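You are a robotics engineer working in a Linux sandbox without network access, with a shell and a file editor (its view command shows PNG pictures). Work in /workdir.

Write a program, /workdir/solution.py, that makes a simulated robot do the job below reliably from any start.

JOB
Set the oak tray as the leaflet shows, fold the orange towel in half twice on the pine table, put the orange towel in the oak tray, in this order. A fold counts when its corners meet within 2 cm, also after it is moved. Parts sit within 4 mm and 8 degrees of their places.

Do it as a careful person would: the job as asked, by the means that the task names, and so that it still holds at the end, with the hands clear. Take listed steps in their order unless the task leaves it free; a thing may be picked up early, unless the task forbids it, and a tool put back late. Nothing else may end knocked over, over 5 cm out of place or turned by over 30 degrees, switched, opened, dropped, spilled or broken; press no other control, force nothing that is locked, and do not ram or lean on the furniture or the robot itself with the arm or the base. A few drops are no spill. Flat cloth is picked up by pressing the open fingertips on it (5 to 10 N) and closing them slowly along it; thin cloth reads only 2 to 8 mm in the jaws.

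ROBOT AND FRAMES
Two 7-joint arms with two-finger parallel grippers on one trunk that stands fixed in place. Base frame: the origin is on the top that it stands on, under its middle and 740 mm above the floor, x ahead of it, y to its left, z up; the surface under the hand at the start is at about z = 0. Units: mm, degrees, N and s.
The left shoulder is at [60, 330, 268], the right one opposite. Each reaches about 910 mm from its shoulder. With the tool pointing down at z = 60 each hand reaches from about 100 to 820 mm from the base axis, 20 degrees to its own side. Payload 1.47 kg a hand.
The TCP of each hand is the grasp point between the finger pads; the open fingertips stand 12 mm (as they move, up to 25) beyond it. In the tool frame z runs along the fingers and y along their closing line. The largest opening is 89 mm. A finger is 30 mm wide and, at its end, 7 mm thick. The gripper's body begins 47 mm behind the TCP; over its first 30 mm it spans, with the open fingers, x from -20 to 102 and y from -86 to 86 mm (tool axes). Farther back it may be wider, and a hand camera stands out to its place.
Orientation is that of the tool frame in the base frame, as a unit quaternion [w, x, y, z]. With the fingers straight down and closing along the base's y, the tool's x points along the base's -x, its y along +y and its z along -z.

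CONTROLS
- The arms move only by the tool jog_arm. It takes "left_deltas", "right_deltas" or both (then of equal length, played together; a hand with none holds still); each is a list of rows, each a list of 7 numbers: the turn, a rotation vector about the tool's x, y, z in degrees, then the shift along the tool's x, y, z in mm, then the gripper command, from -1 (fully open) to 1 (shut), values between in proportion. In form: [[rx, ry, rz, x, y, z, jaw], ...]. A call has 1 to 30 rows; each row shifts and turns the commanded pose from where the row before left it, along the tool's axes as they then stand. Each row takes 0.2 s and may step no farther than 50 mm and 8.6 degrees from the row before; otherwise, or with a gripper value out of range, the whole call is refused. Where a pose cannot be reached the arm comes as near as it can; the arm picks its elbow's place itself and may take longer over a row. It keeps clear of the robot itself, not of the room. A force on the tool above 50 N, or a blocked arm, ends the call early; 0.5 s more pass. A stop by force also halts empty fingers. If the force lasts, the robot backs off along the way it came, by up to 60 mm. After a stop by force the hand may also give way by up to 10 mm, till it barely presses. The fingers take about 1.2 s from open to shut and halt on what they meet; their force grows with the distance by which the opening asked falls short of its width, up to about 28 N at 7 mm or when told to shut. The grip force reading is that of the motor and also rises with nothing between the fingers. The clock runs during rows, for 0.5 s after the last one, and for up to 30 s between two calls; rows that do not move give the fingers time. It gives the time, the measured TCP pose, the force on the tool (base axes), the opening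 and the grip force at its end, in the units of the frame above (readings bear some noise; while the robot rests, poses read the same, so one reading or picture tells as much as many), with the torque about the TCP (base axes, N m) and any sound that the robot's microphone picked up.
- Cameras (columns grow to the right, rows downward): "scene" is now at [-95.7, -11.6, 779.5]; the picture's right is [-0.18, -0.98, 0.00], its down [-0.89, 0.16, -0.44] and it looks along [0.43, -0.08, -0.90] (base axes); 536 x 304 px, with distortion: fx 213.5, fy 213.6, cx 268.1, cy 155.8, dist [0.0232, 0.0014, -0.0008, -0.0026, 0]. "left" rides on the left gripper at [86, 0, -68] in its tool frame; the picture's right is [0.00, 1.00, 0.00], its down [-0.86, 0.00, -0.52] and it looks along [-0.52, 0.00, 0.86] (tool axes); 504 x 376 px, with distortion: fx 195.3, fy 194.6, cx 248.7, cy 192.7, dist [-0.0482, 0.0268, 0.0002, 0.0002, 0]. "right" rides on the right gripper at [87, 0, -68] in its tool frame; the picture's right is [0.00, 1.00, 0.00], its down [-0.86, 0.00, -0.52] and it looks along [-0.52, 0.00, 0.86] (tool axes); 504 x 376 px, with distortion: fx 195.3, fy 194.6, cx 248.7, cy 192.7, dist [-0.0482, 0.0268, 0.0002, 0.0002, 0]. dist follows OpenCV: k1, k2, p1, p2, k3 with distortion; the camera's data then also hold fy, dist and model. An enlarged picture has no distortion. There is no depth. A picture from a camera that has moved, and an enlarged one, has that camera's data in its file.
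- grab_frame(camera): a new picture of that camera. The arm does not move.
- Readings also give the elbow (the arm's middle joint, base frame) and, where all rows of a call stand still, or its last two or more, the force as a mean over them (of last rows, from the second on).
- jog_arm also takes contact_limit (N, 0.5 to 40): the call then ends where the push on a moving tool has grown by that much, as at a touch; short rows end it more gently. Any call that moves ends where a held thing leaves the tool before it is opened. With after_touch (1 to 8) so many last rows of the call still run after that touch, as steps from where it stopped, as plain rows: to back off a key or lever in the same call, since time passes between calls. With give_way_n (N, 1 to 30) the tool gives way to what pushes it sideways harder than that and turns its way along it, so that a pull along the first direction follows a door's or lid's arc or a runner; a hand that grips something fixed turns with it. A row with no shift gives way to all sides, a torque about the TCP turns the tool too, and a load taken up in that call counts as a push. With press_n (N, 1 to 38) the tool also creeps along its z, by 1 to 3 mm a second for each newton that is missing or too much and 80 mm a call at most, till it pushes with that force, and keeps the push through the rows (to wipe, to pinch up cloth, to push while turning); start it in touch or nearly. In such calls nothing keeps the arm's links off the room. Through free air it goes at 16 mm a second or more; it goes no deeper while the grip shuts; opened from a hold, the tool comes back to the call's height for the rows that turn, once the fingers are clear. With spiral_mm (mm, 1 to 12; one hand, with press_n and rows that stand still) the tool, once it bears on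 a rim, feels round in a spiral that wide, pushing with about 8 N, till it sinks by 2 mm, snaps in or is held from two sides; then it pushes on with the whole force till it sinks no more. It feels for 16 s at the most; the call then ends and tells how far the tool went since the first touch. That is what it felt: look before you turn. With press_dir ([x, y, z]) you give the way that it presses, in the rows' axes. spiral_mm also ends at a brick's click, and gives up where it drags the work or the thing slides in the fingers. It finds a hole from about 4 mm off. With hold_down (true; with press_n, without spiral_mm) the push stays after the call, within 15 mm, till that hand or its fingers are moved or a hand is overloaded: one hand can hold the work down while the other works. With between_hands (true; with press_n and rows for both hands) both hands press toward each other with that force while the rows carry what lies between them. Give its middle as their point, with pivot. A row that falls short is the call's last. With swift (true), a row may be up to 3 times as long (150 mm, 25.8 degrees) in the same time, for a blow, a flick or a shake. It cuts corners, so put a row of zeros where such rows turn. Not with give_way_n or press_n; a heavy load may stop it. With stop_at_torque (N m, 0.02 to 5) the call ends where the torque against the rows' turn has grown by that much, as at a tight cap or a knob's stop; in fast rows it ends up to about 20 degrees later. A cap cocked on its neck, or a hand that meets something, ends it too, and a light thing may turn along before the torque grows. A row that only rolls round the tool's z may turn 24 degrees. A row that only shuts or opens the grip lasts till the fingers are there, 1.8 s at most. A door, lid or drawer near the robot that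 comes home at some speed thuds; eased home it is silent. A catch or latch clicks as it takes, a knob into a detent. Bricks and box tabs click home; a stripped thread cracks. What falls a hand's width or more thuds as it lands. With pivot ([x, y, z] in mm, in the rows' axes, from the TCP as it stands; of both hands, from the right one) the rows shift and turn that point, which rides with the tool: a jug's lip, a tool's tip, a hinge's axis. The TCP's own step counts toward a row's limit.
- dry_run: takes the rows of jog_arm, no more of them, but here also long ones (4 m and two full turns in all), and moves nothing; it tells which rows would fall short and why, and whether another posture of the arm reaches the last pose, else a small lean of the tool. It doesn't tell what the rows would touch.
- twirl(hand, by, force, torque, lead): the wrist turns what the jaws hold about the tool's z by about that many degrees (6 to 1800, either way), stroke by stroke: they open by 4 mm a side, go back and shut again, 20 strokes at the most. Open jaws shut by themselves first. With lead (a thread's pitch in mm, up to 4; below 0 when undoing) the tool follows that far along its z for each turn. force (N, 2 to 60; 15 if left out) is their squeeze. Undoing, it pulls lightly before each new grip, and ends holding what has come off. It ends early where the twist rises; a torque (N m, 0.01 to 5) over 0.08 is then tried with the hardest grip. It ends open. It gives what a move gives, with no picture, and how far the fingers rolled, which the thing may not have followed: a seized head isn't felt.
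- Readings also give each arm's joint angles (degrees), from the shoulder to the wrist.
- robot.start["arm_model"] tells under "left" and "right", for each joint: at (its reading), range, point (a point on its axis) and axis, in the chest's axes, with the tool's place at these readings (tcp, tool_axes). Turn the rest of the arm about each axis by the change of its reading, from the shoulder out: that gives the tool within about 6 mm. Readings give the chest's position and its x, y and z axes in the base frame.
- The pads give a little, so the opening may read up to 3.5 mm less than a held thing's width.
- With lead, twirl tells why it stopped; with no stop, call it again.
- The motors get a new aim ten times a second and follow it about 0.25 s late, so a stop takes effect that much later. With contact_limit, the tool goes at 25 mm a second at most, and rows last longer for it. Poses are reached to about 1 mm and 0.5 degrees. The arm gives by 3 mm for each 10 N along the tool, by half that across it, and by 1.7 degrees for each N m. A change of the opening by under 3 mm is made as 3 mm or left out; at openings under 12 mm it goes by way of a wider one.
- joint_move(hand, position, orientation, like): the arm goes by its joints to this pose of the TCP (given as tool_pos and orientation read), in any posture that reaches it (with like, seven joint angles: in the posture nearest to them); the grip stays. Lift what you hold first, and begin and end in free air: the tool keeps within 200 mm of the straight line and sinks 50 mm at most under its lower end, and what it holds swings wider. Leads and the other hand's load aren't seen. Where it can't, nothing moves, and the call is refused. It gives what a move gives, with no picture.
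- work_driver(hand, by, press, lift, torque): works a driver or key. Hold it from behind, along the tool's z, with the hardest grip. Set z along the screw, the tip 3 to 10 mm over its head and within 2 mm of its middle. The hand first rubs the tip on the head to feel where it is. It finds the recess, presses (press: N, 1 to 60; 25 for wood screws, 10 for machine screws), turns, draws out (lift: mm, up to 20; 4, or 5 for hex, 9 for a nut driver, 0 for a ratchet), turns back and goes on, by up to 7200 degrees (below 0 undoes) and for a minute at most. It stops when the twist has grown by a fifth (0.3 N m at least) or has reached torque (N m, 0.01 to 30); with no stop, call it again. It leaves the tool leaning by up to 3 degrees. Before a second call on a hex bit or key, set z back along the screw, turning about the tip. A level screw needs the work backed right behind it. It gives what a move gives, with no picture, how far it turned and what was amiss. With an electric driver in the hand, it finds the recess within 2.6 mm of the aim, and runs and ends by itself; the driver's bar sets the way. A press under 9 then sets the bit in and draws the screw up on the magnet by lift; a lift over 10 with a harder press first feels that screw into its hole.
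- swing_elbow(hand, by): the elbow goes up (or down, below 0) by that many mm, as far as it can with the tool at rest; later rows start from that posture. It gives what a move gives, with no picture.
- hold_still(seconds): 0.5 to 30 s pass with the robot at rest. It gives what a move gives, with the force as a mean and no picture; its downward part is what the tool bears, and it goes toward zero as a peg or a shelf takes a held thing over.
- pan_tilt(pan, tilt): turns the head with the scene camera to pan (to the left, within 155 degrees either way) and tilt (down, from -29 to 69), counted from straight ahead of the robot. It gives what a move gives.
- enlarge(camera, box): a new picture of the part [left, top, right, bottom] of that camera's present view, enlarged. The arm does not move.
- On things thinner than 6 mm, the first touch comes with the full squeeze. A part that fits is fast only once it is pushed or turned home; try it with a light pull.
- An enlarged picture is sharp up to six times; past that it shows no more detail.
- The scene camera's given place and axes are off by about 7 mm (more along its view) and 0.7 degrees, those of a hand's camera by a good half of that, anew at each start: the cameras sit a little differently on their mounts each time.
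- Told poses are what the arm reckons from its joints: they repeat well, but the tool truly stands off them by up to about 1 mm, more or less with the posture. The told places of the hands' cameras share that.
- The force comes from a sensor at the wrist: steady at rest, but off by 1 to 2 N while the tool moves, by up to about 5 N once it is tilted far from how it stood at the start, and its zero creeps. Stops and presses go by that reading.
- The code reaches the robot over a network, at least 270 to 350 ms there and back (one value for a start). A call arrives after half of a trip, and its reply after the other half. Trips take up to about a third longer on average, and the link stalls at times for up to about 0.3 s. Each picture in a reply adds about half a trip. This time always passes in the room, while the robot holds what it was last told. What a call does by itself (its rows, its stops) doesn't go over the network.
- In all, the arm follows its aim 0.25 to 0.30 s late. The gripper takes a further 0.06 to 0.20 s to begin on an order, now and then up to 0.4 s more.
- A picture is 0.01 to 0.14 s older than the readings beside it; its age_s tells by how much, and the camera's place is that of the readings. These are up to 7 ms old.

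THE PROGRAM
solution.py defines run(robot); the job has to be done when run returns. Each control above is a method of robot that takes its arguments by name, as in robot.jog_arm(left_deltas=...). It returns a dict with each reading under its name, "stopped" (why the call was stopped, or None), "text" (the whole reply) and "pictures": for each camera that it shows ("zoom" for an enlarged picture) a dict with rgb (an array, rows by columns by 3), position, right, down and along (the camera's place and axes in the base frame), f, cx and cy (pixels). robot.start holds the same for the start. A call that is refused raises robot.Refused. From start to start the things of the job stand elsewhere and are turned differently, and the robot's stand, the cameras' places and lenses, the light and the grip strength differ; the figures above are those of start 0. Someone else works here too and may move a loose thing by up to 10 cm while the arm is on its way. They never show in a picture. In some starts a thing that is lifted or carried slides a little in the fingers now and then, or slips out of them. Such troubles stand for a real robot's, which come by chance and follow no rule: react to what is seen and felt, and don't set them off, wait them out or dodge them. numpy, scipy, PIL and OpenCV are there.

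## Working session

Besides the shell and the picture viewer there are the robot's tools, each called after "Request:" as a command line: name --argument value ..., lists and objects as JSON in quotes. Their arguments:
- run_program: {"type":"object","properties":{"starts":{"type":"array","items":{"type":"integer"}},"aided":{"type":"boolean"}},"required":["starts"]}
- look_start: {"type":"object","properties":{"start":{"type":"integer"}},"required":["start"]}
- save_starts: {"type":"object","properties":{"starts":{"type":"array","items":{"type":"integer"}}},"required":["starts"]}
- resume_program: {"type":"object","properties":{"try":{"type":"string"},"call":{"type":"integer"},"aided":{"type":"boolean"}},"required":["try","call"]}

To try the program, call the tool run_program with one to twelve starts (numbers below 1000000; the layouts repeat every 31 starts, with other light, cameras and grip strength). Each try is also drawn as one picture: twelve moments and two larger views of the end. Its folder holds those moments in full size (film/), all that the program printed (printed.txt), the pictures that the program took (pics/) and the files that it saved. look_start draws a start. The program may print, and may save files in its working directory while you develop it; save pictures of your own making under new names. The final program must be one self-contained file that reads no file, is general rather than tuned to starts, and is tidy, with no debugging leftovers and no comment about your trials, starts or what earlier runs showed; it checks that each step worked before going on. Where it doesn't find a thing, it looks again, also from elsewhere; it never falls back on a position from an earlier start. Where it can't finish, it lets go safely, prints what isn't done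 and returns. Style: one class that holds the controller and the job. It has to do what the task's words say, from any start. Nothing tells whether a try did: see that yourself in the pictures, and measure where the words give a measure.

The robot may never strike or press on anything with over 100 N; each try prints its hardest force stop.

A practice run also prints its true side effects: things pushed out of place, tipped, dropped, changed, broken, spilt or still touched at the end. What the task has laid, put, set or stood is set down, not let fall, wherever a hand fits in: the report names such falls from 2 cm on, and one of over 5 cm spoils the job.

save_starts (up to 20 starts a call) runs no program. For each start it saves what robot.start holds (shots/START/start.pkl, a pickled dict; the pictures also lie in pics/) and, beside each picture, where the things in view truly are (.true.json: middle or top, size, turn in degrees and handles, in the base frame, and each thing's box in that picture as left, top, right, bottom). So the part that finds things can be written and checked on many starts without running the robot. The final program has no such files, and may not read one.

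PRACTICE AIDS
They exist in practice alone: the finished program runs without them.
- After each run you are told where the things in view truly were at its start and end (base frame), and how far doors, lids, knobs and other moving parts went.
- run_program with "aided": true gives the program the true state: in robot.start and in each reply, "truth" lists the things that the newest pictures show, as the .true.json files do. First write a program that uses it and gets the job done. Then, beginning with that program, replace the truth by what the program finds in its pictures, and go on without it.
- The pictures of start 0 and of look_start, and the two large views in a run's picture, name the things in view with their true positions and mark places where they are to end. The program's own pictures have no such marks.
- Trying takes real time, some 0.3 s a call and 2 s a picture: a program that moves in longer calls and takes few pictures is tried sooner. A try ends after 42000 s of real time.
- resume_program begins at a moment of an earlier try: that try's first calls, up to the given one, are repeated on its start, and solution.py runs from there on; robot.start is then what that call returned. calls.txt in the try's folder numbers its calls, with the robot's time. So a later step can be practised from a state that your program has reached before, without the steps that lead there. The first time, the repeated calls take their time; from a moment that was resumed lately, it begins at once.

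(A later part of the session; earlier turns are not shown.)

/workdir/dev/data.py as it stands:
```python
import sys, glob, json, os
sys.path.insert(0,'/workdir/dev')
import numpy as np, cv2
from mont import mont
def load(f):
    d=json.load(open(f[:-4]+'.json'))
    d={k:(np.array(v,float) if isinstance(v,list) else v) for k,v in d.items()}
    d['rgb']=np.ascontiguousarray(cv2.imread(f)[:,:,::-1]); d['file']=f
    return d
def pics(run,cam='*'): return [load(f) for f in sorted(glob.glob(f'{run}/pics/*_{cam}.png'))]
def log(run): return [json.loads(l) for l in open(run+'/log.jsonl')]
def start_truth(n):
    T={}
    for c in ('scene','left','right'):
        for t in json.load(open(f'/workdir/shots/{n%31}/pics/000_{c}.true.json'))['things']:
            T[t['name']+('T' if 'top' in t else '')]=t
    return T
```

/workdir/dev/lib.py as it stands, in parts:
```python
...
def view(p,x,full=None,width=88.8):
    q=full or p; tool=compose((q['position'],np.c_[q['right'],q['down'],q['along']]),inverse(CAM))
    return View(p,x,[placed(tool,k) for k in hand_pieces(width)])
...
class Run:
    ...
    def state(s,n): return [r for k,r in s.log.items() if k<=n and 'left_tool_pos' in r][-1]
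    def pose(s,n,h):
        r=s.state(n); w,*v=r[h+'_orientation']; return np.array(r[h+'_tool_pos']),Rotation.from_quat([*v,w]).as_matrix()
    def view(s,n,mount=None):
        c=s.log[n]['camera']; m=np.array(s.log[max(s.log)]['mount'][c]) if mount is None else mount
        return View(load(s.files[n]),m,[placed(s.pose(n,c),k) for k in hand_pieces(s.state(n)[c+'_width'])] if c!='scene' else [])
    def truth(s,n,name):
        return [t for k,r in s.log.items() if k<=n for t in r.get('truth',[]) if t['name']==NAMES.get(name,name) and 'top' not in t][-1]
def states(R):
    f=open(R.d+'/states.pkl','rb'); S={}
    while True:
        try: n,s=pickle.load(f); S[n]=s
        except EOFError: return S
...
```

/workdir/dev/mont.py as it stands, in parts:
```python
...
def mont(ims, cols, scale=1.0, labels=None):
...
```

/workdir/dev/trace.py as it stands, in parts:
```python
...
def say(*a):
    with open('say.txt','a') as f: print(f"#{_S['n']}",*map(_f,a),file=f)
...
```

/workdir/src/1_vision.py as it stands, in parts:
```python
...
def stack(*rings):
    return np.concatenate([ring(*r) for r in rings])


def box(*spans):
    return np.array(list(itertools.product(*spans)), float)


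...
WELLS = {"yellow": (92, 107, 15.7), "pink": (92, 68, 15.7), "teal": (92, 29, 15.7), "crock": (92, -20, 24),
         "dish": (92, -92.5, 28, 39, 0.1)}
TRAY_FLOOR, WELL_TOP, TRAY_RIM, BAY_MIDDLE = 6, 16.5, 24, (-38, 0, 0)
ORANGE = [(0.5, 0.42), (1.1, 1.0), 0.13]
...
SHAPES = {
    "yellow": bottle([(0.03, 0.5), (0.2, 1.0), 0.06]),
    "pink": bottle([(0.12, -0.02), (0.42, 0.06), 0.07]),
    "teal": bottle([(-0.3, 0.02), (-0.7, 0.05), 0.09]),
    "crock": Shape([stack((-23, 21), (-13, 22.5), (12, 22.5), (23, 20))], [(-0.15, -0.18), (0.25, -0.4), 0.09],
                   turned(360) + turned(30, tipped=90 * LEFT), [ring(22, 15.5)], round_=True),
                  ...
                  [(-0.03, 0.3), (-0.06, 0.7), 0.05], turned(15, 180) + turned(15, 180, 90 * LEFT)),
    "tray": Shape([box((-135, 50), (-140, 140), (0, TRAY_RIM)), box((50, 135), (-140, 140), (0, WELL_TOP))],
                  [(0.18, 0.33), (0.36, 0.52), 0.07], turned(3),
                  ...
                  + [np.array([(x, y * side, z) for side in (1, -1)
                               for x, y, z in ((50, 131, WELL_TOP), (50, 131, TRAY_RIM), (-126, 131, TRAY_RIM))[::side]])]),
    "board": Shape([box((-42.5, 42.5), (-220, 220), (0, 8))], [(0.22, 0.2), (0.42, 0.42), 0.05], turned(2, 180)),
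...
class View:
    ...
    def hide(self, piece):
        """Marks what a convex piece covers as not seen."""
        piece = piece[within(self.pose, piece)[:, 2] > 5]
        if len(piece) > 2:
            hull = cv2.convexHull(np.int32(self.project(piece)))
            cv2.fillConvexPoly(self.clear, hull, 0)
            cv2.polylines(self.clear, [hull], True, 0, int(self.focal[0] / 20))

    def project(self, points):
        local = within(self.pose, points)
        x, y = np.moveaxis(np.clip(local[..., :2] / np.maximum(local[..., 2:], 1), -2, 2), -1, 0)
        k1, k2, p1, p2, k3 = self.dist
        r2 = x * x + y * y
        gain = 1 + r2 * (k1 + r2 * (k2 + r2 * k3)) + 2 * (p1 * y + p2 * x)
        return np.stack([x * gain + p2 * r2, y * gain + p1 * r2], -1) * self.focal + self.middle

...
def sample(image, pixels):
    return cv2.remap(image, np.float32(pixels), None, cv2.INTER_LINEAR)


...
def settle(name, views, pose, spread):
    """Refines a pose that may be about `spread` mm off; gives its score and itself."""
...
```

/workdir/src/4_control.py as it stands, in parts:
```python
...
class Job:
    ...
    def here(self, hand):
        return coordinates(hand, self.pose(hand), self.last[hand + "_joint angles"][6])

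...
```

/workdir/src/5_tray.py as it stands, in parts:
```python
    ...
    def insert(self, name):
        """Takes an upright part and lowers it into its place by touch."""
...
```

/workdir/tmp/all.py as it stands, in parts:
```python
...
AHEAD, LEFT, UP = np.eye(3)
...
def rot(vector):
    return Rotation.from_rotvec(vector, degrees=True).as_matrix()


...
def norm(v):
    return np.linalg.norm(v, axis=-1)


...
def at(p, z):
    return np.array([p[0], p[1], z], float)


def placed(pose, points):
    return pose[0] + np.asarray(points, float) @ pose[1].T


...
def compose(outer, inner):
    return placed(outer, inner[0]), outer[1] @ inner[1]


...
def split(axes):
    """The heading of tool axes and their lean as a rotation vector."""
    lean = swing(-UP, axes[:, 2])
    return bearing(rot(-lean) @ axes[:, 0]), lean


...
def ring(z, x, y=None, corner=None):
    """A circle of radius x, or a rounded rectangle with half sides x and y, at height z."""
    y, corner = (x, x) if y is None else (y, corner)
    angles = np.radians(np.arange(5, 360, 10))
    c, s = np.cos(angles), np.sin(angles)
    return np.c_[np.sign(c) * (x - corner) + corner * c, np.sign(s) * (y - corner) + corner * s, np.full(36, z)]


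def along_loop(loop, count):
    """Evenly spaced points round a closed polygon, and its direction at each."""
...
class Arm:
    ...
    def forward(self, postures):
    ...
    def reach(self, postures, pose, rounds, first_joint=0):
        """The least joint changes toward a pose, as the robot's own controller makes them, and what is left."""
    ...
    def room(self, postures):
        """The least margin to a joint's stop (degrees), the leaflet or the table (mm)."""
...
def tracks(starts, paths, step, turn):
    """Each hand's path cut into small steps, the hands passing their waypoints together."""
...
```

```bash
cd /workdir; rm -f tmp/v.png; cat >> dev/lib.py <<'E'
class Fake:
    Refused=KeyError
    def __init__(s): s.start=pickle.load(open('/workdir/shots/0/start.pkl','rb'))
def job_at(R,n):
    j=Job(Fake()); st=states(R)[n]; j.__dict__.update(st); j.last=R.state(n)
    for a in j.arms.values(): a.leaflet=st['sheet']
    return j
def rectify(v,pose,xs,ys,z):
    G=np.stack(np.meshgrid(xs,ys,float(z),indexing='ij'),-1)[:,:,0]; return sample(v.rgb,v.project(placed(pose,G)))[:,:,::-1].copy()
E
cat > tmp/t7.py <<'E'
import sys; sys.path.insert(0,'dev')
from lib import *
R=Run('037_start3'); j=job_at(R,65); a=j.arms['left']
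for n in (60,65,66,67,68,69): q=np.array([R.state(n)['left_joint angles']]); print(n,q,a.room(q),R.pose(n,'left')[0])
print(a.forward(q)[2][0,3:].astype(int).tolist(),j.where['leaflet'][0])
q=np.array([R.state(65)['left_joint angles']])
for p in tracks({'left':j.here('left')},{'left':[R.pose(n,'left') for n in (66,67,68,69)]},30,8)['left']: q,_=a.reach(q,p,3)
print('pred',q,a.room(q))
ims=[]
for d in ('037_start5','037_start22','037_start0'):
    R=Run(d); n=[int(l.split()[0][1:]) for l in open(R.d+'/say.txt') if 'search tray' in l][1]; P=states(R)[n+2]['where']['tray']
    for k in [k for k in R.files if k<=n][-2:]:
        im=rectify(R.view(k),P,np.arange(45,142,.33),np.arange(-145,145,.33),WELL_TOP)
        for r in SHAPES['tray'].rims+[ring(0,135,140,.1)]:
            for p in along_loop(r,int(norm(np.roll(r,1,0)-r).sum()/5))[0]: cv2.circle(im,(int((p[1]+145)/.33*16),int((p[0]-45)/.33*16)),14,(255,255,0),-1,cv2.LINE_AA,4)
        ims.append(im)
cv2.imwrite('tmp/v.png',mont(ims,2,.8))
E
python3 tmp/t7.py 2>&1 | tail
```

```text
60 [[ 69.9 -46.6 -66.3 162.    4.8  32.4 -85.1]] [19.] [358.6 157.1 160. ]
65 [[ 111.4  -47.4 -107.3  161.7    7.4    2.9  -99.8]] [19.3] [357.7 121.5  28.2]
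66 [[ 118.9   56.7  -68.3  124.8   46.2   11.6 -151.3]] [-13.2] [486.8 -60.9 112.1]
67 [[ 122.6   54.6  -74.6  125.3   42.5   16.  -150.8]] [12.4] [486.5 -60.  150. ]
68 [[ 115.2   58.3  -62.4  124.3   47.8    7.  -150.6]] [-35.7] [486.9 -59.8  78.1]
69 [[ 113.1   58.7  -59.3  124.    46.7    4.7 -148.9]] [-44.7] [486.5 -60.1  60.7]
[[-2, 69, 397], [265, -21, 188], [265, -21, 188], [379, -60, 166]] [171.9 -52.8   0. ]
pred [[ 293.3  -59.2 -239.5  123.8   48.1    5.  -149.9]] [-118.3]
```

View /workdir/tmp/v.png

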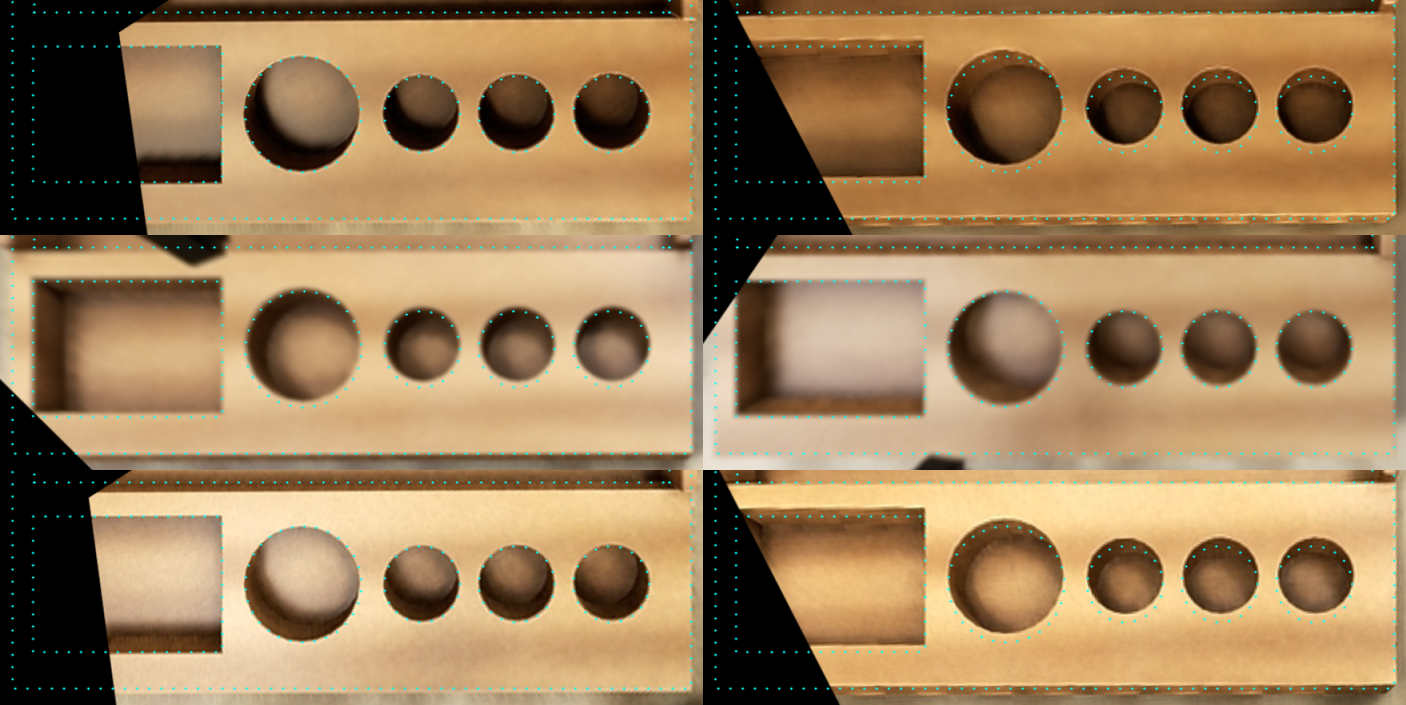

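```bash
cd /workdir; python3 - <<'E'
s=open('src/1_vision.py').read()
s=s.replace("6, 16.5, 24, (-38, 0, 0)","6, 18, 24, (-37, 0, 0)").replace("(50, 131, WELL_TOP), (50, 131, TRAY_RIM)","(53, 131, WELL_TOP), (53, 131, TRAY_RIM)").replace("box((-135, 50)","box((-135, 53)").replace("box((50, 135)","box((53, 135)")
s+='''

def fit_wells(view, pose, wells, height_free):
    """The tray's pose that lays the rims of these wells on the steps in brightness of one view."""
    loops = [along_loop(ring(WELL_TOP, *well[2:]) + at(well, 0), 3 * round(well[2])) for well in wells]
    points, tangents = map(np.concatenate, zip(*loops))
    normals, spread = np.cross(tangents, UP), np.array([3, 3, 3 * height_free, 0.5])
    random, best, middle = np.random.default_rng(0), np.zeros(4), points.mean(0)
    for scale in np.geomspace(1, 0.06, 16):
        trials = best + random.normal(size=(300, 4)) * scale * spread
        sides = [view.project(placed(pose, (points - middle + side * max(0.8, 2 * scale) * normals)
                                     @ rot(np.outer(-trials[:, 3], UP)) + middle + trials[:, None, :3])) for side in (1, -1)]
        step = sample(view.lab, sides[0])[..., 0] - sample(view.lab, sides[1])[..., 0]
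        scores = (sample(view.clear, sides[0]) * sample(view.clear, sides[1]) * step / (abs(step) + 8)).sum(1)
        best = trials[np.argsort(-scores)[:12]].mean(0)
    turn = rot(UP * best[3])
    return compose(pose, (best[:3] + middle - turn @ middle, turn))
'''
open('src/1_vision.py','w').write(s)
E
cat > tmp/t8.py <<'E'
import sys; sys.path.insert(0,'dev')
from lib import *
for d in ('035_start57','035_start74','036_start26','037_start5','037_start3','037_start0','037_start22'):
    R=Run(d); S=states(R); ns=[int(l.split()[0][1:]) for l in open(R.d+'/say.txt') if 'search tray' in l][1:]; m=S[ns[0]]['mount']['right'].copy(); out=[]; seen=set()
    for n in ns:
        W=[w for k,w in WELLS.items() if k not in S[n]['set']]
        if not W or S[n]['held'] or len(W) in seen: continue
        seen.add(len(W))
        ks=[k for k in R.files if k<=n][-2:]; vs=[R.view(k,m) for k in ks]; t=R.truth(n,'tray'); T=(at(t['centre'],0),rot(UP*t['yaw']))
        for v in vs:
            for p in S[n]['set']: v.hide(placed(S[n]['where'][p],SHAPES[p].points))
        P=S[n+2]['where']['tray']; P=(at(P[0],0),P[1]); w=at(W[0],0)
        F=[fit_wells(v,P,W,n==ns[0]) for v in vs]; E=np.array([placed(f,w)-placed(T,w) for f in F])
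        if n==ns[0]:
            c=np.mean([at(x,0) for x in W[:4]],0); Q=np.array([placed(f,c) for f in F]); dm=np.mean([(q-at(Q.mean(0),0))@v.told[1] for q,v in zip(Q,vs)],0); m[:3]-=dm; out.append(f'z{Q[:,2]} dm{dm}')
            k=[int(l.split()[0][1:]) for l in open(R.d+'/say.txt') if 'search crock' in l][1]; c=np.array(R.truth(k,'crock')['centre']); out.append('crock%s'%(settle('crock',[R.view(x,m) for x in [x for x in R.files if x<=k][-2:]],(c,np.eye(3)),3)[1][0]-c))
        out.append(f'{E.mean(0)[:2]}±{norm(E[0]-E[1])/2:.1f}')
    print(d,*out)
E
python3 tmp/t8.py 2>&1 | tail
```

```text
035_start57 z[-1.3 -1.2] dm[-0.1 -0.1  1.4] crock[ 0.5 -0.1  1.2] [ 0.2 -2.5]±0.6 [ 0.7 -3.1]±0.3
035_start74 z[-2.7 -2.8] dm[-0.1 -1.7  2.2] crock[1.2 0.8 0.9] [ 0.5 -1.5]±0.5
036_start26 z[-0.4 -0.3] dm[0.3 1.  1. ] crock[0.5 0.4 1.2] [-0.  -1.7]±1.5 [-0.1 -1.4]±0.2
037_start5 z[-0.8  0.2] dm[-0.4  0.7  0.8] crock[0.4 0.8 1.7] [ 0.1 -0.1]±1.2 [-0.  -1.6]±0.3 [-0.2 -1.1]±0.3 [-0.4 -0.4]±0.1 [-1.1 -0.6]±0.1
037_start3 z[-0.4 -0.9] dm[ 0.1 -0.1  0.7] crock[-0.1 -0.5  0.6] [ 2.1 -0.2]±0.4 [ 2.5 -0.5]±0.0 [1.6 0.6]±0.1 [ 1.1 -0.2]±0.2 [ 2.  -1.1]±0.1
037_start0 z[-1.  -0.7] dm[-0.6  0.6  1.4] crock[0.5 0.1 0.2] [ 0.3 -1.9]±1.4 [ 1.2 -2.1]±0.1 [ 1.  -1.9]±0.2 [ 1.1 -2.7]±0.2 [ 0.2 -2.3]±0.2
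037_start22 z[-2.3 -2.7] dm[-0.3 -0.6  2.6] crock[0.5 0.2 0.7] [-0.9  0.4]±1.1 [-0.5  0.3]±0.2 [-0.4  0.6]±0.2 [-0.2  1. ]±0.3 [0.6 1.4]±0.3
```

```bash
cd /workdir && ls && wc -l src/*.py dev/*.py && cat src/0_geometry.py
```

```text
__pycache__
dev
pics
runs
shots
solution.py
src
start0
tmp
  139 src/0_geometry.py
  329 src/1_vision.py
   83 src/3_arm.py
  256 src/4_control.py
  207 src/5_tray.py
  168 dev/base.py
   17 dev/data.py
   67 dev/e1.py
   29 dev/e2.py
   19 dev/e3.py
   27 dev/e4.py
   93 dev/e5.py
   13 dev/e6.py
   60 dev/lib.py
    3 dev/m_tray.py
   11 dev/m_x.py
   17 dev/mont.py
   88 dev/trace.py
 1626 total
"""Sets the oak tray as the leaflet shows, folds the orange towel twice and lays it in the tray.

Lengths are mm, angles degrees. A pose is a pair (position, axes) in the base frame.
"""
import itertools

import cv2
import numpy as np
from scipy.optimize import least_squares
from scipy.signal import correlate
from scipy.spatial import KDTree
from scipy.spatial.transform import Rotation

SHOULDER = {"left": np.array([60.0, 330.0, 268.0]), "right": np.array([60.0, -330.0, 268.0])}
SIDE = {"left": -1, "right": 1}
FULL_OPEN = 88.8
AHEAD, LEFT, UP = np.eye(3)


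# ---------------------------------------------------------------- geometry

def other(hand):
    return "left" if hand == "right" else "right"


def rot(vector):
    return Rotation.from_rotvec(vector, degrees=True).as_matrix()


def rotvec(matrix):
    return Rotation.from_matrix(matrix).as_rotvec(degrees=True)


def norm(v):
    return np.linalg.norm(v, axis=-1)


def unit(v):
    return np.asarray(v, float) / np.maximum(norm(v), 1e-9)[..., None]


def bearing(v):
    return float(np.degrees(np.arctan2(v[1], v[0])))


def toward(angle):
    return np.array([np.cos(np.radians(angle)), np.sin(np.radians(angle)), 0.0])


def angle_between(a, b):
    return np.degrees(np.arccos(np.clip((unit(a) * unit(b)).sum(-1), -1, 1)))


def swing(a, b):
    """The shortest rotation vector that takes direction a to b."""
    return unit(np.cross(a, b)) * angle_between(a, b)


def wrap(angle, period=360):
    return (angle + period / 2) % period - period / 2


def at(p, z):
    return np.array([p[0], p[1], z], float)


def placed(pose, points):
    return pose[0] + np.asarray(points, float) @ pose[1].T


def within(pose, points):
    return (np.asarray(points, float) - pose[0]) @ pose[1]


def compose(outer, inner):
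    return placed(outer, inner[0]), outer[1] @ inner[1]


def inverse(pose):
    return -pose[0] @ pose[1], pose[1].T


def raised(pose, by):
    return pose[0] + by * UP, pose[1]


def attitude(heading, lean=0.0, lean_to=0.0):
    """Tool axes with the camera side at `heading` and the fingers leaning from straight down toward `lean_to`."""
    return rot(np.cross(toward(lean_to), UP) * lean) @ rot(UP * heading) @ np.diag([1.0, -1.0, -1.0])


def split(axes):
    """The heading of tool axes and their lean as a rotation vector."""
    lean = swing(-UP, axes[:, 2])
    return bearing(rot(-lean) @ axes[:, 0]), lean


def tip_length(width):
    """How far the fingertips stand beyond the TCP at this opening."""
    return float(np.interp(width, [0, 20, 30, 40, 50, 70, FULL_OPEN], [24.5, 25.1, 24.8, 24.1, 22.7, 18.6, 12.1]))


def spot(point, axes, z):
    """The pose that puts the shut fingertips over `point`, their lowest edge at height z."""
    return at(point, z + 10 * abs(axes[2, 0]) + 4 * abs(axes[2, 1])) - 25 * axes[:, 2], axes


def ring(z, x, y=None, corner=None):
    """A circle of radius x, or a rounded rectangle with half sides x and y, at height z."""
    y, corner = (x, x) if y is None else (y, corner)
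    angles = np.radians(np.arange(5, 360, 10))
    c, s = np.cos(angles), np.sin(angles)
    return np.c_[np.sign(c) * (x - corner) + corner * c, np.sign(s) * (y - corner) + corner * s, np.full(36, z)]


def along_loop(loop, count):
    """Evenly spaced points round a closed polygon, and its direction at each."""
    sides = np.roll(loop, -1, 0) - loop
    ends = np.cumsum(norm(sides))
    marks = (np.arange(count) + 0.5) * ends[-1] / count
    i = np.searchsorted(ends, marks)
    return loop[i] + sides[i] - unit(sides[i]) * (ends[i] - marks)[:, None], unit(sides[i])


def hand_pieces(width):
    """Convex pieces of the fingers and the gripper's body, in tool axes."""
    tip, half = tip_length(width), width / 2
    pad = [(x, half + y, tip - back) for back, wide, thick in ((0, 10, 7), (30, 15, 14))
           for x in (-wide, wide) for y in (0, thick)]
    link = pad[4:] + [(x, y, -47) for x in (-17, 17) for y in (0.7 * half, 0.5 * half + 64)]
    body = list(itertools.product((-20, 40), (-60, 60), (-47, -77)))
    return [np.array(piece) * [1, side, 1] for piece in (pad, link) for side in (1, -1)] + [np.array(body, float)]


def hand_cloud(width):
    """Points spread through the fingers, the gripper's body, the camera and the wrist, in tool axes."""
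    rest = [((40, 102), (-22, 22), (-47, -95)), ((-42, 42), (-42, 42), (-105, -200))]
    pieces = hand_pieces(width) + [np.array(list(itertools.product(*spans))) for spans in rest]
    return np.concatenate([np.linspace(a, b, 4) for piece in pieces for a, b in itertools.combinations(piece, 2)])
```

```bash
cd /workdir && cat src/1_vision.py
```

```text
# ---------------------------------------------------------------- the things of the job

class Shape:
    """A rigid thing: convex pieces, its colour as a streak in chroma, the ways it can lie, and rims of hollows."""

    def __init__(self, pieces, colour, stances, rims=(), round_=False, hollow=True):
        self.pieces, self.points = pieces, np.concatenate(pieces)
        self.colour, self.rims, self.round = colour, rims, round_
        self.stances, self.hollow = stances, hollow

    def rest_height(self, axes):
        return -(self.points @ axes[2]).min()

    def distance(self, pose, points):
        """How far points are from the thing's bounding cylinder or box; below zero inside."""
        low, high = self.points.min(0), self.points.max(0)
        local = within(pose, points) - (low + high) / 2
        beyond = abs(local) - (high - low) / 2
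        if self.round:
            beyond = np.stack([norm(local[..., :2]) - high[0], beyond[..., 2]], -1)
        return norm(np.maximum(beyond, 0)) + np.minimum(beyond.max(-1), 0)

    def outline(self, pose, eye, count):
        """Points on the visible edges, their outward normals across the line of sight, and which are rims."""
        look = unit(pose[0] - eye)
        across = np.linalg.svd(look[None])[2][1:]

        def flat(points):
            return np.float32((points - eye) @ across.T / ((points - eye) @ look)[:, None])

        pieces = [placed(pose, piece) for piece in self.pieces]
        hulls = [piece[cv2.convexHull(flat(piece), returnPoints=False)[:, 0]] for piece in pieces]
        loops = hulls + [placed(pose, rim) for rim in self.rims if look @ pose[1][:, 2] < -0.2]
        lengths = [norm(np.roll(loop, 1, 0) - loop).sum() for loop in loops]
        found = []
        for i, loop in enumerate(loops):
            points, tangents = along_loop(loop, max(8, round(count * lengths[i] / sum(lengths))))
            normals = unit(np.cross(tangents, points - eye))
            normals *= np.sign((normals * (points - points.mean(0))).sum())
            for point, normal, q in zip(points, normals, flat(points).tolist()):
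                if i >= len(hulls) or all(cv2.pointPolygonTest(flat(h), q, False) < 0 for h in hulls if h is not loop):
                    found.append((point, normal, i >= len(hulls)))
        return [np.array(column) for column in zip(*found)]


def stack(*rings):
    return np.concatenate([ring(*r) for r in rings])


def box(*spans):
    return np.array(list(itertools.product(*spans)), float)


def turned(step, span=360, tipped=(0, 0, 0)):
    return [rot(UP * yaw) @ rot(tipped) for yaw in range(0, span, step)]


def bottle(colour):
    body, cap = stack((-36, 13), (-34, 14.5), (16.5, 14.5), (22, 9.5)), stack((23, 11.2), (34.5, 11.2), (36, 9.5))
    return Shape([body, cap], colour, turned(360) + turned(20, tipped=90 * LEFT), round_=True)


WELLS = {"yellow": (92, 107, 15.7), "pink": (92, 68, 15.7), "teal": (92, 29, 15.7), "crock": (92, -20, 24),
         "dish": (92, -92.5, 28, 39, 0.1)}
TRAY_FLOOR, WELL_TOP, TRAY_RIM, BAY_MIDDLE = 6, 18, 24, (-37, 0, 0)
ORANGE = [(0.5, 0.42), (1.1, 1.0), 0.13]
WHITE = [(-0.01, -0.02), (0.05, 0.08), 0.05]
SHAPES = {
    "yellow": bottle([(0.03, 0.5), (0.2, 1.0), 0.06]),
    "pink": bottle([(0.12, -0.02), (0.42, 0.06), 0.07]),
    "teal": bottle([(-0.3, 0.02), (-0.7, 0.05), 0.09]),
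    "crock": Shape([stack((-23, 21), (-13, 22.5), (12, 22.5), (23, 20))], [(-0.15, -0.18), (0.25, -0.4), 0.09],
                   turned(360) + turned(30, tipped=90 * LEFT), [ring(22, 15.5)], round_=True),
    "cork": Shape([stack((-2.5, 19), (8, 19), (10.5, 17)), stack((-10.5, 14), (-2.5, 15))],
                  [(0.15, 0.38), (0.35, 0.66), 0.05], turned(360), [ring(9, 18.2)], round_=True, hollow=False),
    "dish": Shape([stack((-12, 25.5, 36, 7.5), (11, 27, 38, 8), (12, 26, 37, 7))], WHITE, turned(12, 180),
                  [ring(12, 23, 34, 3)]),
    "soap": Shape([stack((-11, 14, 25, 3), (-6, 17, 28, 6.5), (6, 17, 28, 6.5), (11, 14, 25, 3))],
                  [(-0.03, 0.3), (-0.06, 0.7), 0.05], turned(15, 180) + turned(15, 180, 90 * LEFT)),
    "tray": Shape([box((-135, 53), (-140, 140), (0, TRAY_RIM)), box((53, 135), (-140, 140), (0, WELL_TOP))],
                  [(0.18, 0.33), (0.36, 0.52), 0.07], turned(3),
                  [ring(WELL_TOP, *well[2:]) + at(well, 0) for well in WELLS.values()]
                  + [np.array([(x, y * side, z) for side in (1, -1)
                               for x, y, z in ((53, 131, WELL_TOP), (53, 131, TRAY_RIM), (-126, 131, TRAY_RIM))[::side]])]),
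    "board": Shape([box((-42.5, 42.5), (-220, 220), (0, 8))], [(0.22, 0.2), (0.42, 0.42), 0.05], turned(2, 180)),
    "leaflet": Shape([np.r_[box([94], (-210, 210), [2]), box([-51], (-210, 210), [265])]], WHITE,
                     [rot(UP * yaw) for yaw in range(-12, 13, 2)]),
}
PITCH = 4
GRID = np.stack(np.meshgrid(np.arange(100, 780, PITCH), np.arange(-660, 600, PITCH), 0.0, indexing="ij"), -1)[:, :, 0]
PARTS = ("yellow", "pink", "teal", "crock", "cork", "dish", "soap")
BRIGHT_PARTS = ("yellow", "pink", "teal", "crock", "soap")


# ---------------------------------------------------------------- vision

class View:
    """A picture with its camera, corrected by the camera's offset on its mount."""

    def __init__(self, picture, mount, hidden=()):
        self.told = np.array(picture["position"]), np.c_[picture["right"], picture["down"], picture["along"]]
        self.focal = np.array([picture["f"], picture.get("fy", picture["f"])])
        self.middle = np.array([picture["cx"], picture["cy"]])
        self.dist = np.array(picture.get("dist", np.zeros(5)), float)
        self.rgb = np.ascontiguousarray(picture["rgb"])
        self.lab = cv2.cvtColor(cv2.GaussianBlur(np.float32(self.rgb) / 255, (0, 0), 0.6), cv2.COLOR_RGB2Lab)
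        self.lab[..., 0] *= 0.7
        self.chroma = -np.diff(np.log(np.float32(self.rgb) + 8))
        self.likenesses = {}
        self.remount(mount)
        self.clear = np.ones(self.rgb.shape[:2], np.uint8)
        for piece in hidden:
            self.hide(piece)

    def remount(self, mount):
        self.pose = compose(self.told, (mount[:3], rot(mount[3:])))

    def hide(self, piece):
        """Marks what a convex piece covers as not seen."""
        piece = piece[within(self.pose, piece)[:, 2] > 5]
        if len(piece) > 2:
            hull = cv2.convexHull(np.int32(self.project(piece)))
            cv2.fillConvexPoly(self.clear, hull, 0)
            cv2.polylines(self.clear, [hull], True, 0, int(self.focal[0] / 20))

    def project(self, points):
        local = within(self.pose, points)
        x, y = np.moveaxis(np.clip(local[..., :2] / np.maximum(local[..., 2:], 1), -2, 2), -1, 0)
        k1, k2, p1, p2, k3 = self.dist
        r2 = x * x + y * y
        gain = 1 + r2 * (k1 + r2 * (k2 + r2 * k3)) + 2 * (p1 * y + p2 * x)
        return np.stack([x * gain + p2 * r2, y * gain + p1 * r2], -1) * self.focal + self.middle

    def sight(self, pixels):
        """Unit lines of sight in the camera's axes."""
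        matrix = np.r_[np.c_[np.diag(self.focal), self.middle], [UP]]
        flat = cv2.undistortPoints(np.float64(pixels).reshape(-1, 1, 2), matrix, self.dist)[:, 0]
        return unit(np.c_[flat, np.ones(len(flat))])

    def likeness(self, colour):
        key = str(colour)
        if key not in self.likenesses:
            offset, streak = self.chroma - np.float32(colour[0]), np.float32(colour[1]) - np.float32(colour[0])
            off = norm(offset - np.clip(offset @ streak / (streak @ streak), 0, 1)[..., None] * streak)
            self.likenesses[key] = np.float32(1 / (1 + (off / colour[2] / 1.3) ** 4))
        return self.likenesses[key]


def sample(image, pixels):
    return cv2.remap(image, np.float32(pixels), None, cv2.INTER_LINEAR)


def calibrate(views):
    """The mount offset of a hand camera that makes matched features of its views agree."""
    sift = cv2.SIFT_create(1500, contrastThreshold=0.015, enable_precise_upscale=True)
    features, pairs = [], []
    for view in views:
        keys, codes = sift.detectAndCompute(cv2.cvtColor(view.rgb, cv2.COLOR_RGB2GRAY), view.clear)
        features.append((view.told, view.sight([key.pt for key in keys]), codes))
    for (first, a, a_codes), (second, b, b_codes) in itertools.combinations(features, 2):
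        good = [m for m, n in cv2.BFMatcher().knnMatch(a_codes, b_codes, k=2) if m.distance < 0.8 * n.distance]
        if good and norm(first[0] - second[0]) > 40:
            pairs.append((first, second, a[[m.queryIdx for m in good]], b[[m.trainIdx for m in good]]))

    def misses(mount):
        out, turn = [], rot(mount[3:])
        for first, second, a, b in pairs:
            a, b = a @ (first[1] @ turn).T, b @ (second[1] @ turn).T
            base = placed(first, mount[:3]) - placed(second, mount[:3])
            out.append((np.cross(base, a) * b).sum(1) / np.hypot(norm(np.cross(base, a)), norm(np.cross(base, b))))
        return np.concatenate(out) * views[0].focal[0]

    mount = np.zeros(6)
    for gate, scale in ((10, 2), (3, 0.5), (1.2, 0.3)):
        kept = abs(misses(mount)) < gate
        mount = least_squares(lambda m: np.r_[misses(m)[kept], m[:3] / 13, m[3:] / 1.3], mount,
                              loss="cauchy", f_scale=scale).x
    return mount


def agreement(shape, views, pose, shifts, turns, slack, count):
    """How well the shape's edges match the views, from 0 to 1, for each of many small changes of a pose."""
    total, weight = 0, 0
    for view in views:
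        points, normals, rim = shape.outline(pose, view.pose[0], count)
        outward = view.project(points + normals) - view.project(points)
        pixels = view.project(pose[0] + shifts[:, None] + (points - pose[0]) @ turns.transpose(0, 2, 1))
        inner, outer = pixels - max(slack, 2.5) * outward, pixels + max(slack, 2.5) * outward
        step = sample(view.lab, pixels + slack * outward) - sample(view.lab, pixels - slack * outward)
        like = view.likeness(shape.colour)
        inside, outside = sample(like, inner), sample(like, outer)
        contrast = np.where(rim, np.maximum(step[..., 0] * (1 if shape.hollow else -1), 0), norm(step))
        colour = np.where(rim, 0.3 + 0.7 * outside, (0.3 + 0.7 * inside) * (1 - 0.6 * outside))
        seen = sample(view.clear, inner) & sample(view.clear, outer)
        total = total + (seen * colour * contrast / (contrast + 6)).mean(1)
        weight = weight + seen.mean(1)
    return total / np.maximum(weight, (0.7 if shape.points.max() < 50 else 0.3) * min(len(views), 3))


def refine(shape, views, pose, shift, turn, frame=np.eye(3), rounds=12):
    """Anneals a pose within the given spreads along and about the axes of `frame`; gives its score and itself."""
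    random, count = np.random.default_rng(0), 90 + 30 * len(shape.rims)
    for scale in np.geomspace(1, 0.1, rounds):
        steps = random.normal(size=(160, 6)) * scale * np.r_[shift, turn]
        shifts, turns = steps[:, :3] @ frame.T, steps[:, 3:] @ frame.T
        if shape.round:
            turns -= np.outer(turns @ pose[1][:, 2], pose[1][:, 2])
        scores = agreement(shape, views, pose, shifts, rot(turns), max(0.7, scale * max(shift)), count)
        best = np.argsort(-scores)[:8]
        pose = pose[0] + shifts[best].mean(0), rot(turns[best].mean(0)) @ pose[1]
    return agreement(shape, views, pose, np.zeros((1, 3)), np.eye(3)[None], 1.5, count)[0], pose


def settle(name, views, pose, spread):
    """Refines a pose that may be about `spread` mm off; gives its score and itself."""
    shape = SHAPES[name]
    if name not in PARTS:
        return refine(shape, views, pose, [spread, spread, 3 * (name == "tray")], [0, 0, spread / 3])
    lying = abs(pose[1][2, 2]) < 0.5
    level = rot(swing(pose[1][:, 2], at(pose[1][:, 2], 0) if lying else UP)) @ pose[1]
    flat = refine(shape, views, (pose[0], level), [spread] * 3, [0, 0, 2 * spread])
    tilted = refine(shape, views, flat[1], [2] * 3, [8] * 3)
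    return tilted if tilted[0] > flat[0] + 0.04 else flat


def colour_vote(colour, views, points):
    """The share of the views that show the colour at each point."""
    pixels = [view.project(points) for view in views]
    seen = [sample(view.clear, px) for view, px in zip(views, pixels)]
    likes = [sample(view.likeness(colour), px) for view, px in zip(views, pixels)]
    return np.float32((np.array(likes) * seen).sum(0) / (np.sum(seen, 0) + 0.5))


def blur(image, spread):
    return cv2.GaussianBlur(image, (0, 0), spread)


def expanse(colour, views):
    """The spots of the grid in or beside a patch of the colour that is larger than any of the parts."""
    _, labels, stats, _ = cv2.connectedComponentsWithStats(np.uint8(colour_vote(colour, views, GRID + 20 * UP) > 0.45))
    return cv2.dilate(np.uint8((stats[labels, cv2.CC_STAT_AREA] * PITCH ** 2 > 9000) & (labels > 0)), None, iterations=4)


def part_guesses(shape, views):
    """For each way a small part can lie: the height of its middle, and how much each spot looks like a blob of it."""
    votes = {}
    for axes in shape.stances:
        height = round(shape.rest_height(axes) + 5)
        if height not in votes:
            vote = colour_vote(shape.colour, views, GRID + height * UP)
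            votes[height] = blur(vote, 2) - 0.7 * blur(vote, 8)
        yield axes, height, votes[height]


def edge_guesses(shape, views):
    """For each turn of a large thing: how well its low edges line up with those seen, at each spot."""
    points, normals, _ = shape.outline((np.zeros(3), np.eye(3)), 1e4 * UP, 500)
    points, normals = points[points[:, 2] < 30], normals[points[:, 2] < 30]
    edges, seen = 0, 0.5
    for view in views:
        pixels = view.project(GRID + np.median(points[:, 2]) * UP)
        clear = cv2.erode(sample(view.clear, pixels), None)
        dx, dy = np.gradient(sample(blur(view.lab, 1), pixels), axis=(0, 1))
        doubled = ((dx + 1j * dy) ** 2).sum(-1)
        edges, seen = edges + clear * doubled / (abs(doubled) + 6), seen + clear
    for axes in shape.stances:
        template = np.zeros((131, 131), complex)
        cells = np.int32(np.round(points @ axes[:2].T / PITCH)) + 65
        np.add.at(template, tuple(cells.T), (normals @ axes[:2].T @ [1, 1j]) ** 2)
        yield axes, 0, correlate(edges / seen, template, "same").real


def search(name, views, allowed):
    """The best match of a thing among the allowed spots of the grid: its score and pose."""
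    shape, small = SHAPES[name], name in PARTS
    too_large = expanse(shape.colour, views) * (name in BRIGHT_PARTS)
    guesses, found = [], []
    for axes, height, vote in (part_guesses if small else edge_guesses)(shape, views):
        vote = (vote * (1 - 0.7 * too_large))[allowed]
        best = np.argsort(-vote)[:400 if small else 60]
        guesses.append((vote[best[0]], GRID[allowed][best] + height * UP, axes))

    def merit(score, pose):
        afloat = abs(pose[0][2] - shape.rest_height(pose[1]) - 25) > 33
        return score - 0.2 * afloat - 0.2 * too_large.flat[norm(GRID - at(pose[0], 0)).argmin()]

    for _, spots, axes in sorted(guesses, key=lambda guess: -guess[0])[:24]:
        while len(spots):
            near = norm(spots - spots[0]) < 60
            scores = agreement(shape, views, (spots[0], axes), spots[near] - spots[0], np.eye(3)[None], 3,
                               32 if small else 100)
            pose = spots[near][scores.argmax()], axes
            found.append((merit(scores.max(), pose), pose))
            spots = spots[~near]
    shortlist = []
    for _, pose in sorted(found, key=lambda match: -match[0]):
        if len(shortlist) < 6 and sum(norm(pose[0] - listed[0]) < 40 for listed in shortlist) < (2 if small else 3):
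            shortlist.append(pose)
    best = max((settle(name, views, pose, 4) for pose in shortlist), key=lambda match: merit(*match))
    return merit(*best), best[1]


def locate(name, views, expected, allowed):
    """The match of a thing at its expected pose, unless there is a clearly better one nearby."""
    score, pose = settle(name, views, expected, 4)
    if score < 0.55:
        nearby = search(name, views, allowed & (norm(GRID - at(expected[0], 0)) < 110))
        if nearby[0] > score + 0.08 * (score > 0.3):
            return nearby
    return score, pose


def fit_wells(view, pose, wells, height_free):
    """The tray's pose that lays the rims of these wells on the steps in brightness of one view."""
    loops = [along_loop(ring(WELL_TOP, *well[2:]) + at(well, 0), 3 * round(well[2])) for well in wells]
    points, tangents = map(np.concatenate, zip(*loops))
    normals, spread = np.cross(tangents, UP), np.array([3, 3, 3 * height_free, 0.5])
    random, best, middle = np.random.default_rng(0), np.zeros(4), points.mean(0)
    for scale in np.geomspace(1, 0.06, 16):
        trials = best + random.normal(size=(300, 4)) * scale * spread
        sides = [view.project(placed(pose, (points - middle + side * max(0.8, 2 * scale) * normals)
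                                     @ rot(np.outer(-trials[:, 3], UP)) + middle + trials[:, None, :3])) for side in (1, -1)]
        step = sample(view.lab, sides[0])[..., 0] - sample(view.lab, sides[1])[..., 0]
        scores = (sample(view.clear, sides[0]) * sample(view.clear, sides[1]) * step / (abs(step) + 8)).sum(1)
        best = trials[np.argsort(-scores)[:12]].mean(0)
    turn = rot(UP * best[3])
    return compose(pose, (best[:3] + middle - turn @ middle, turn))
```

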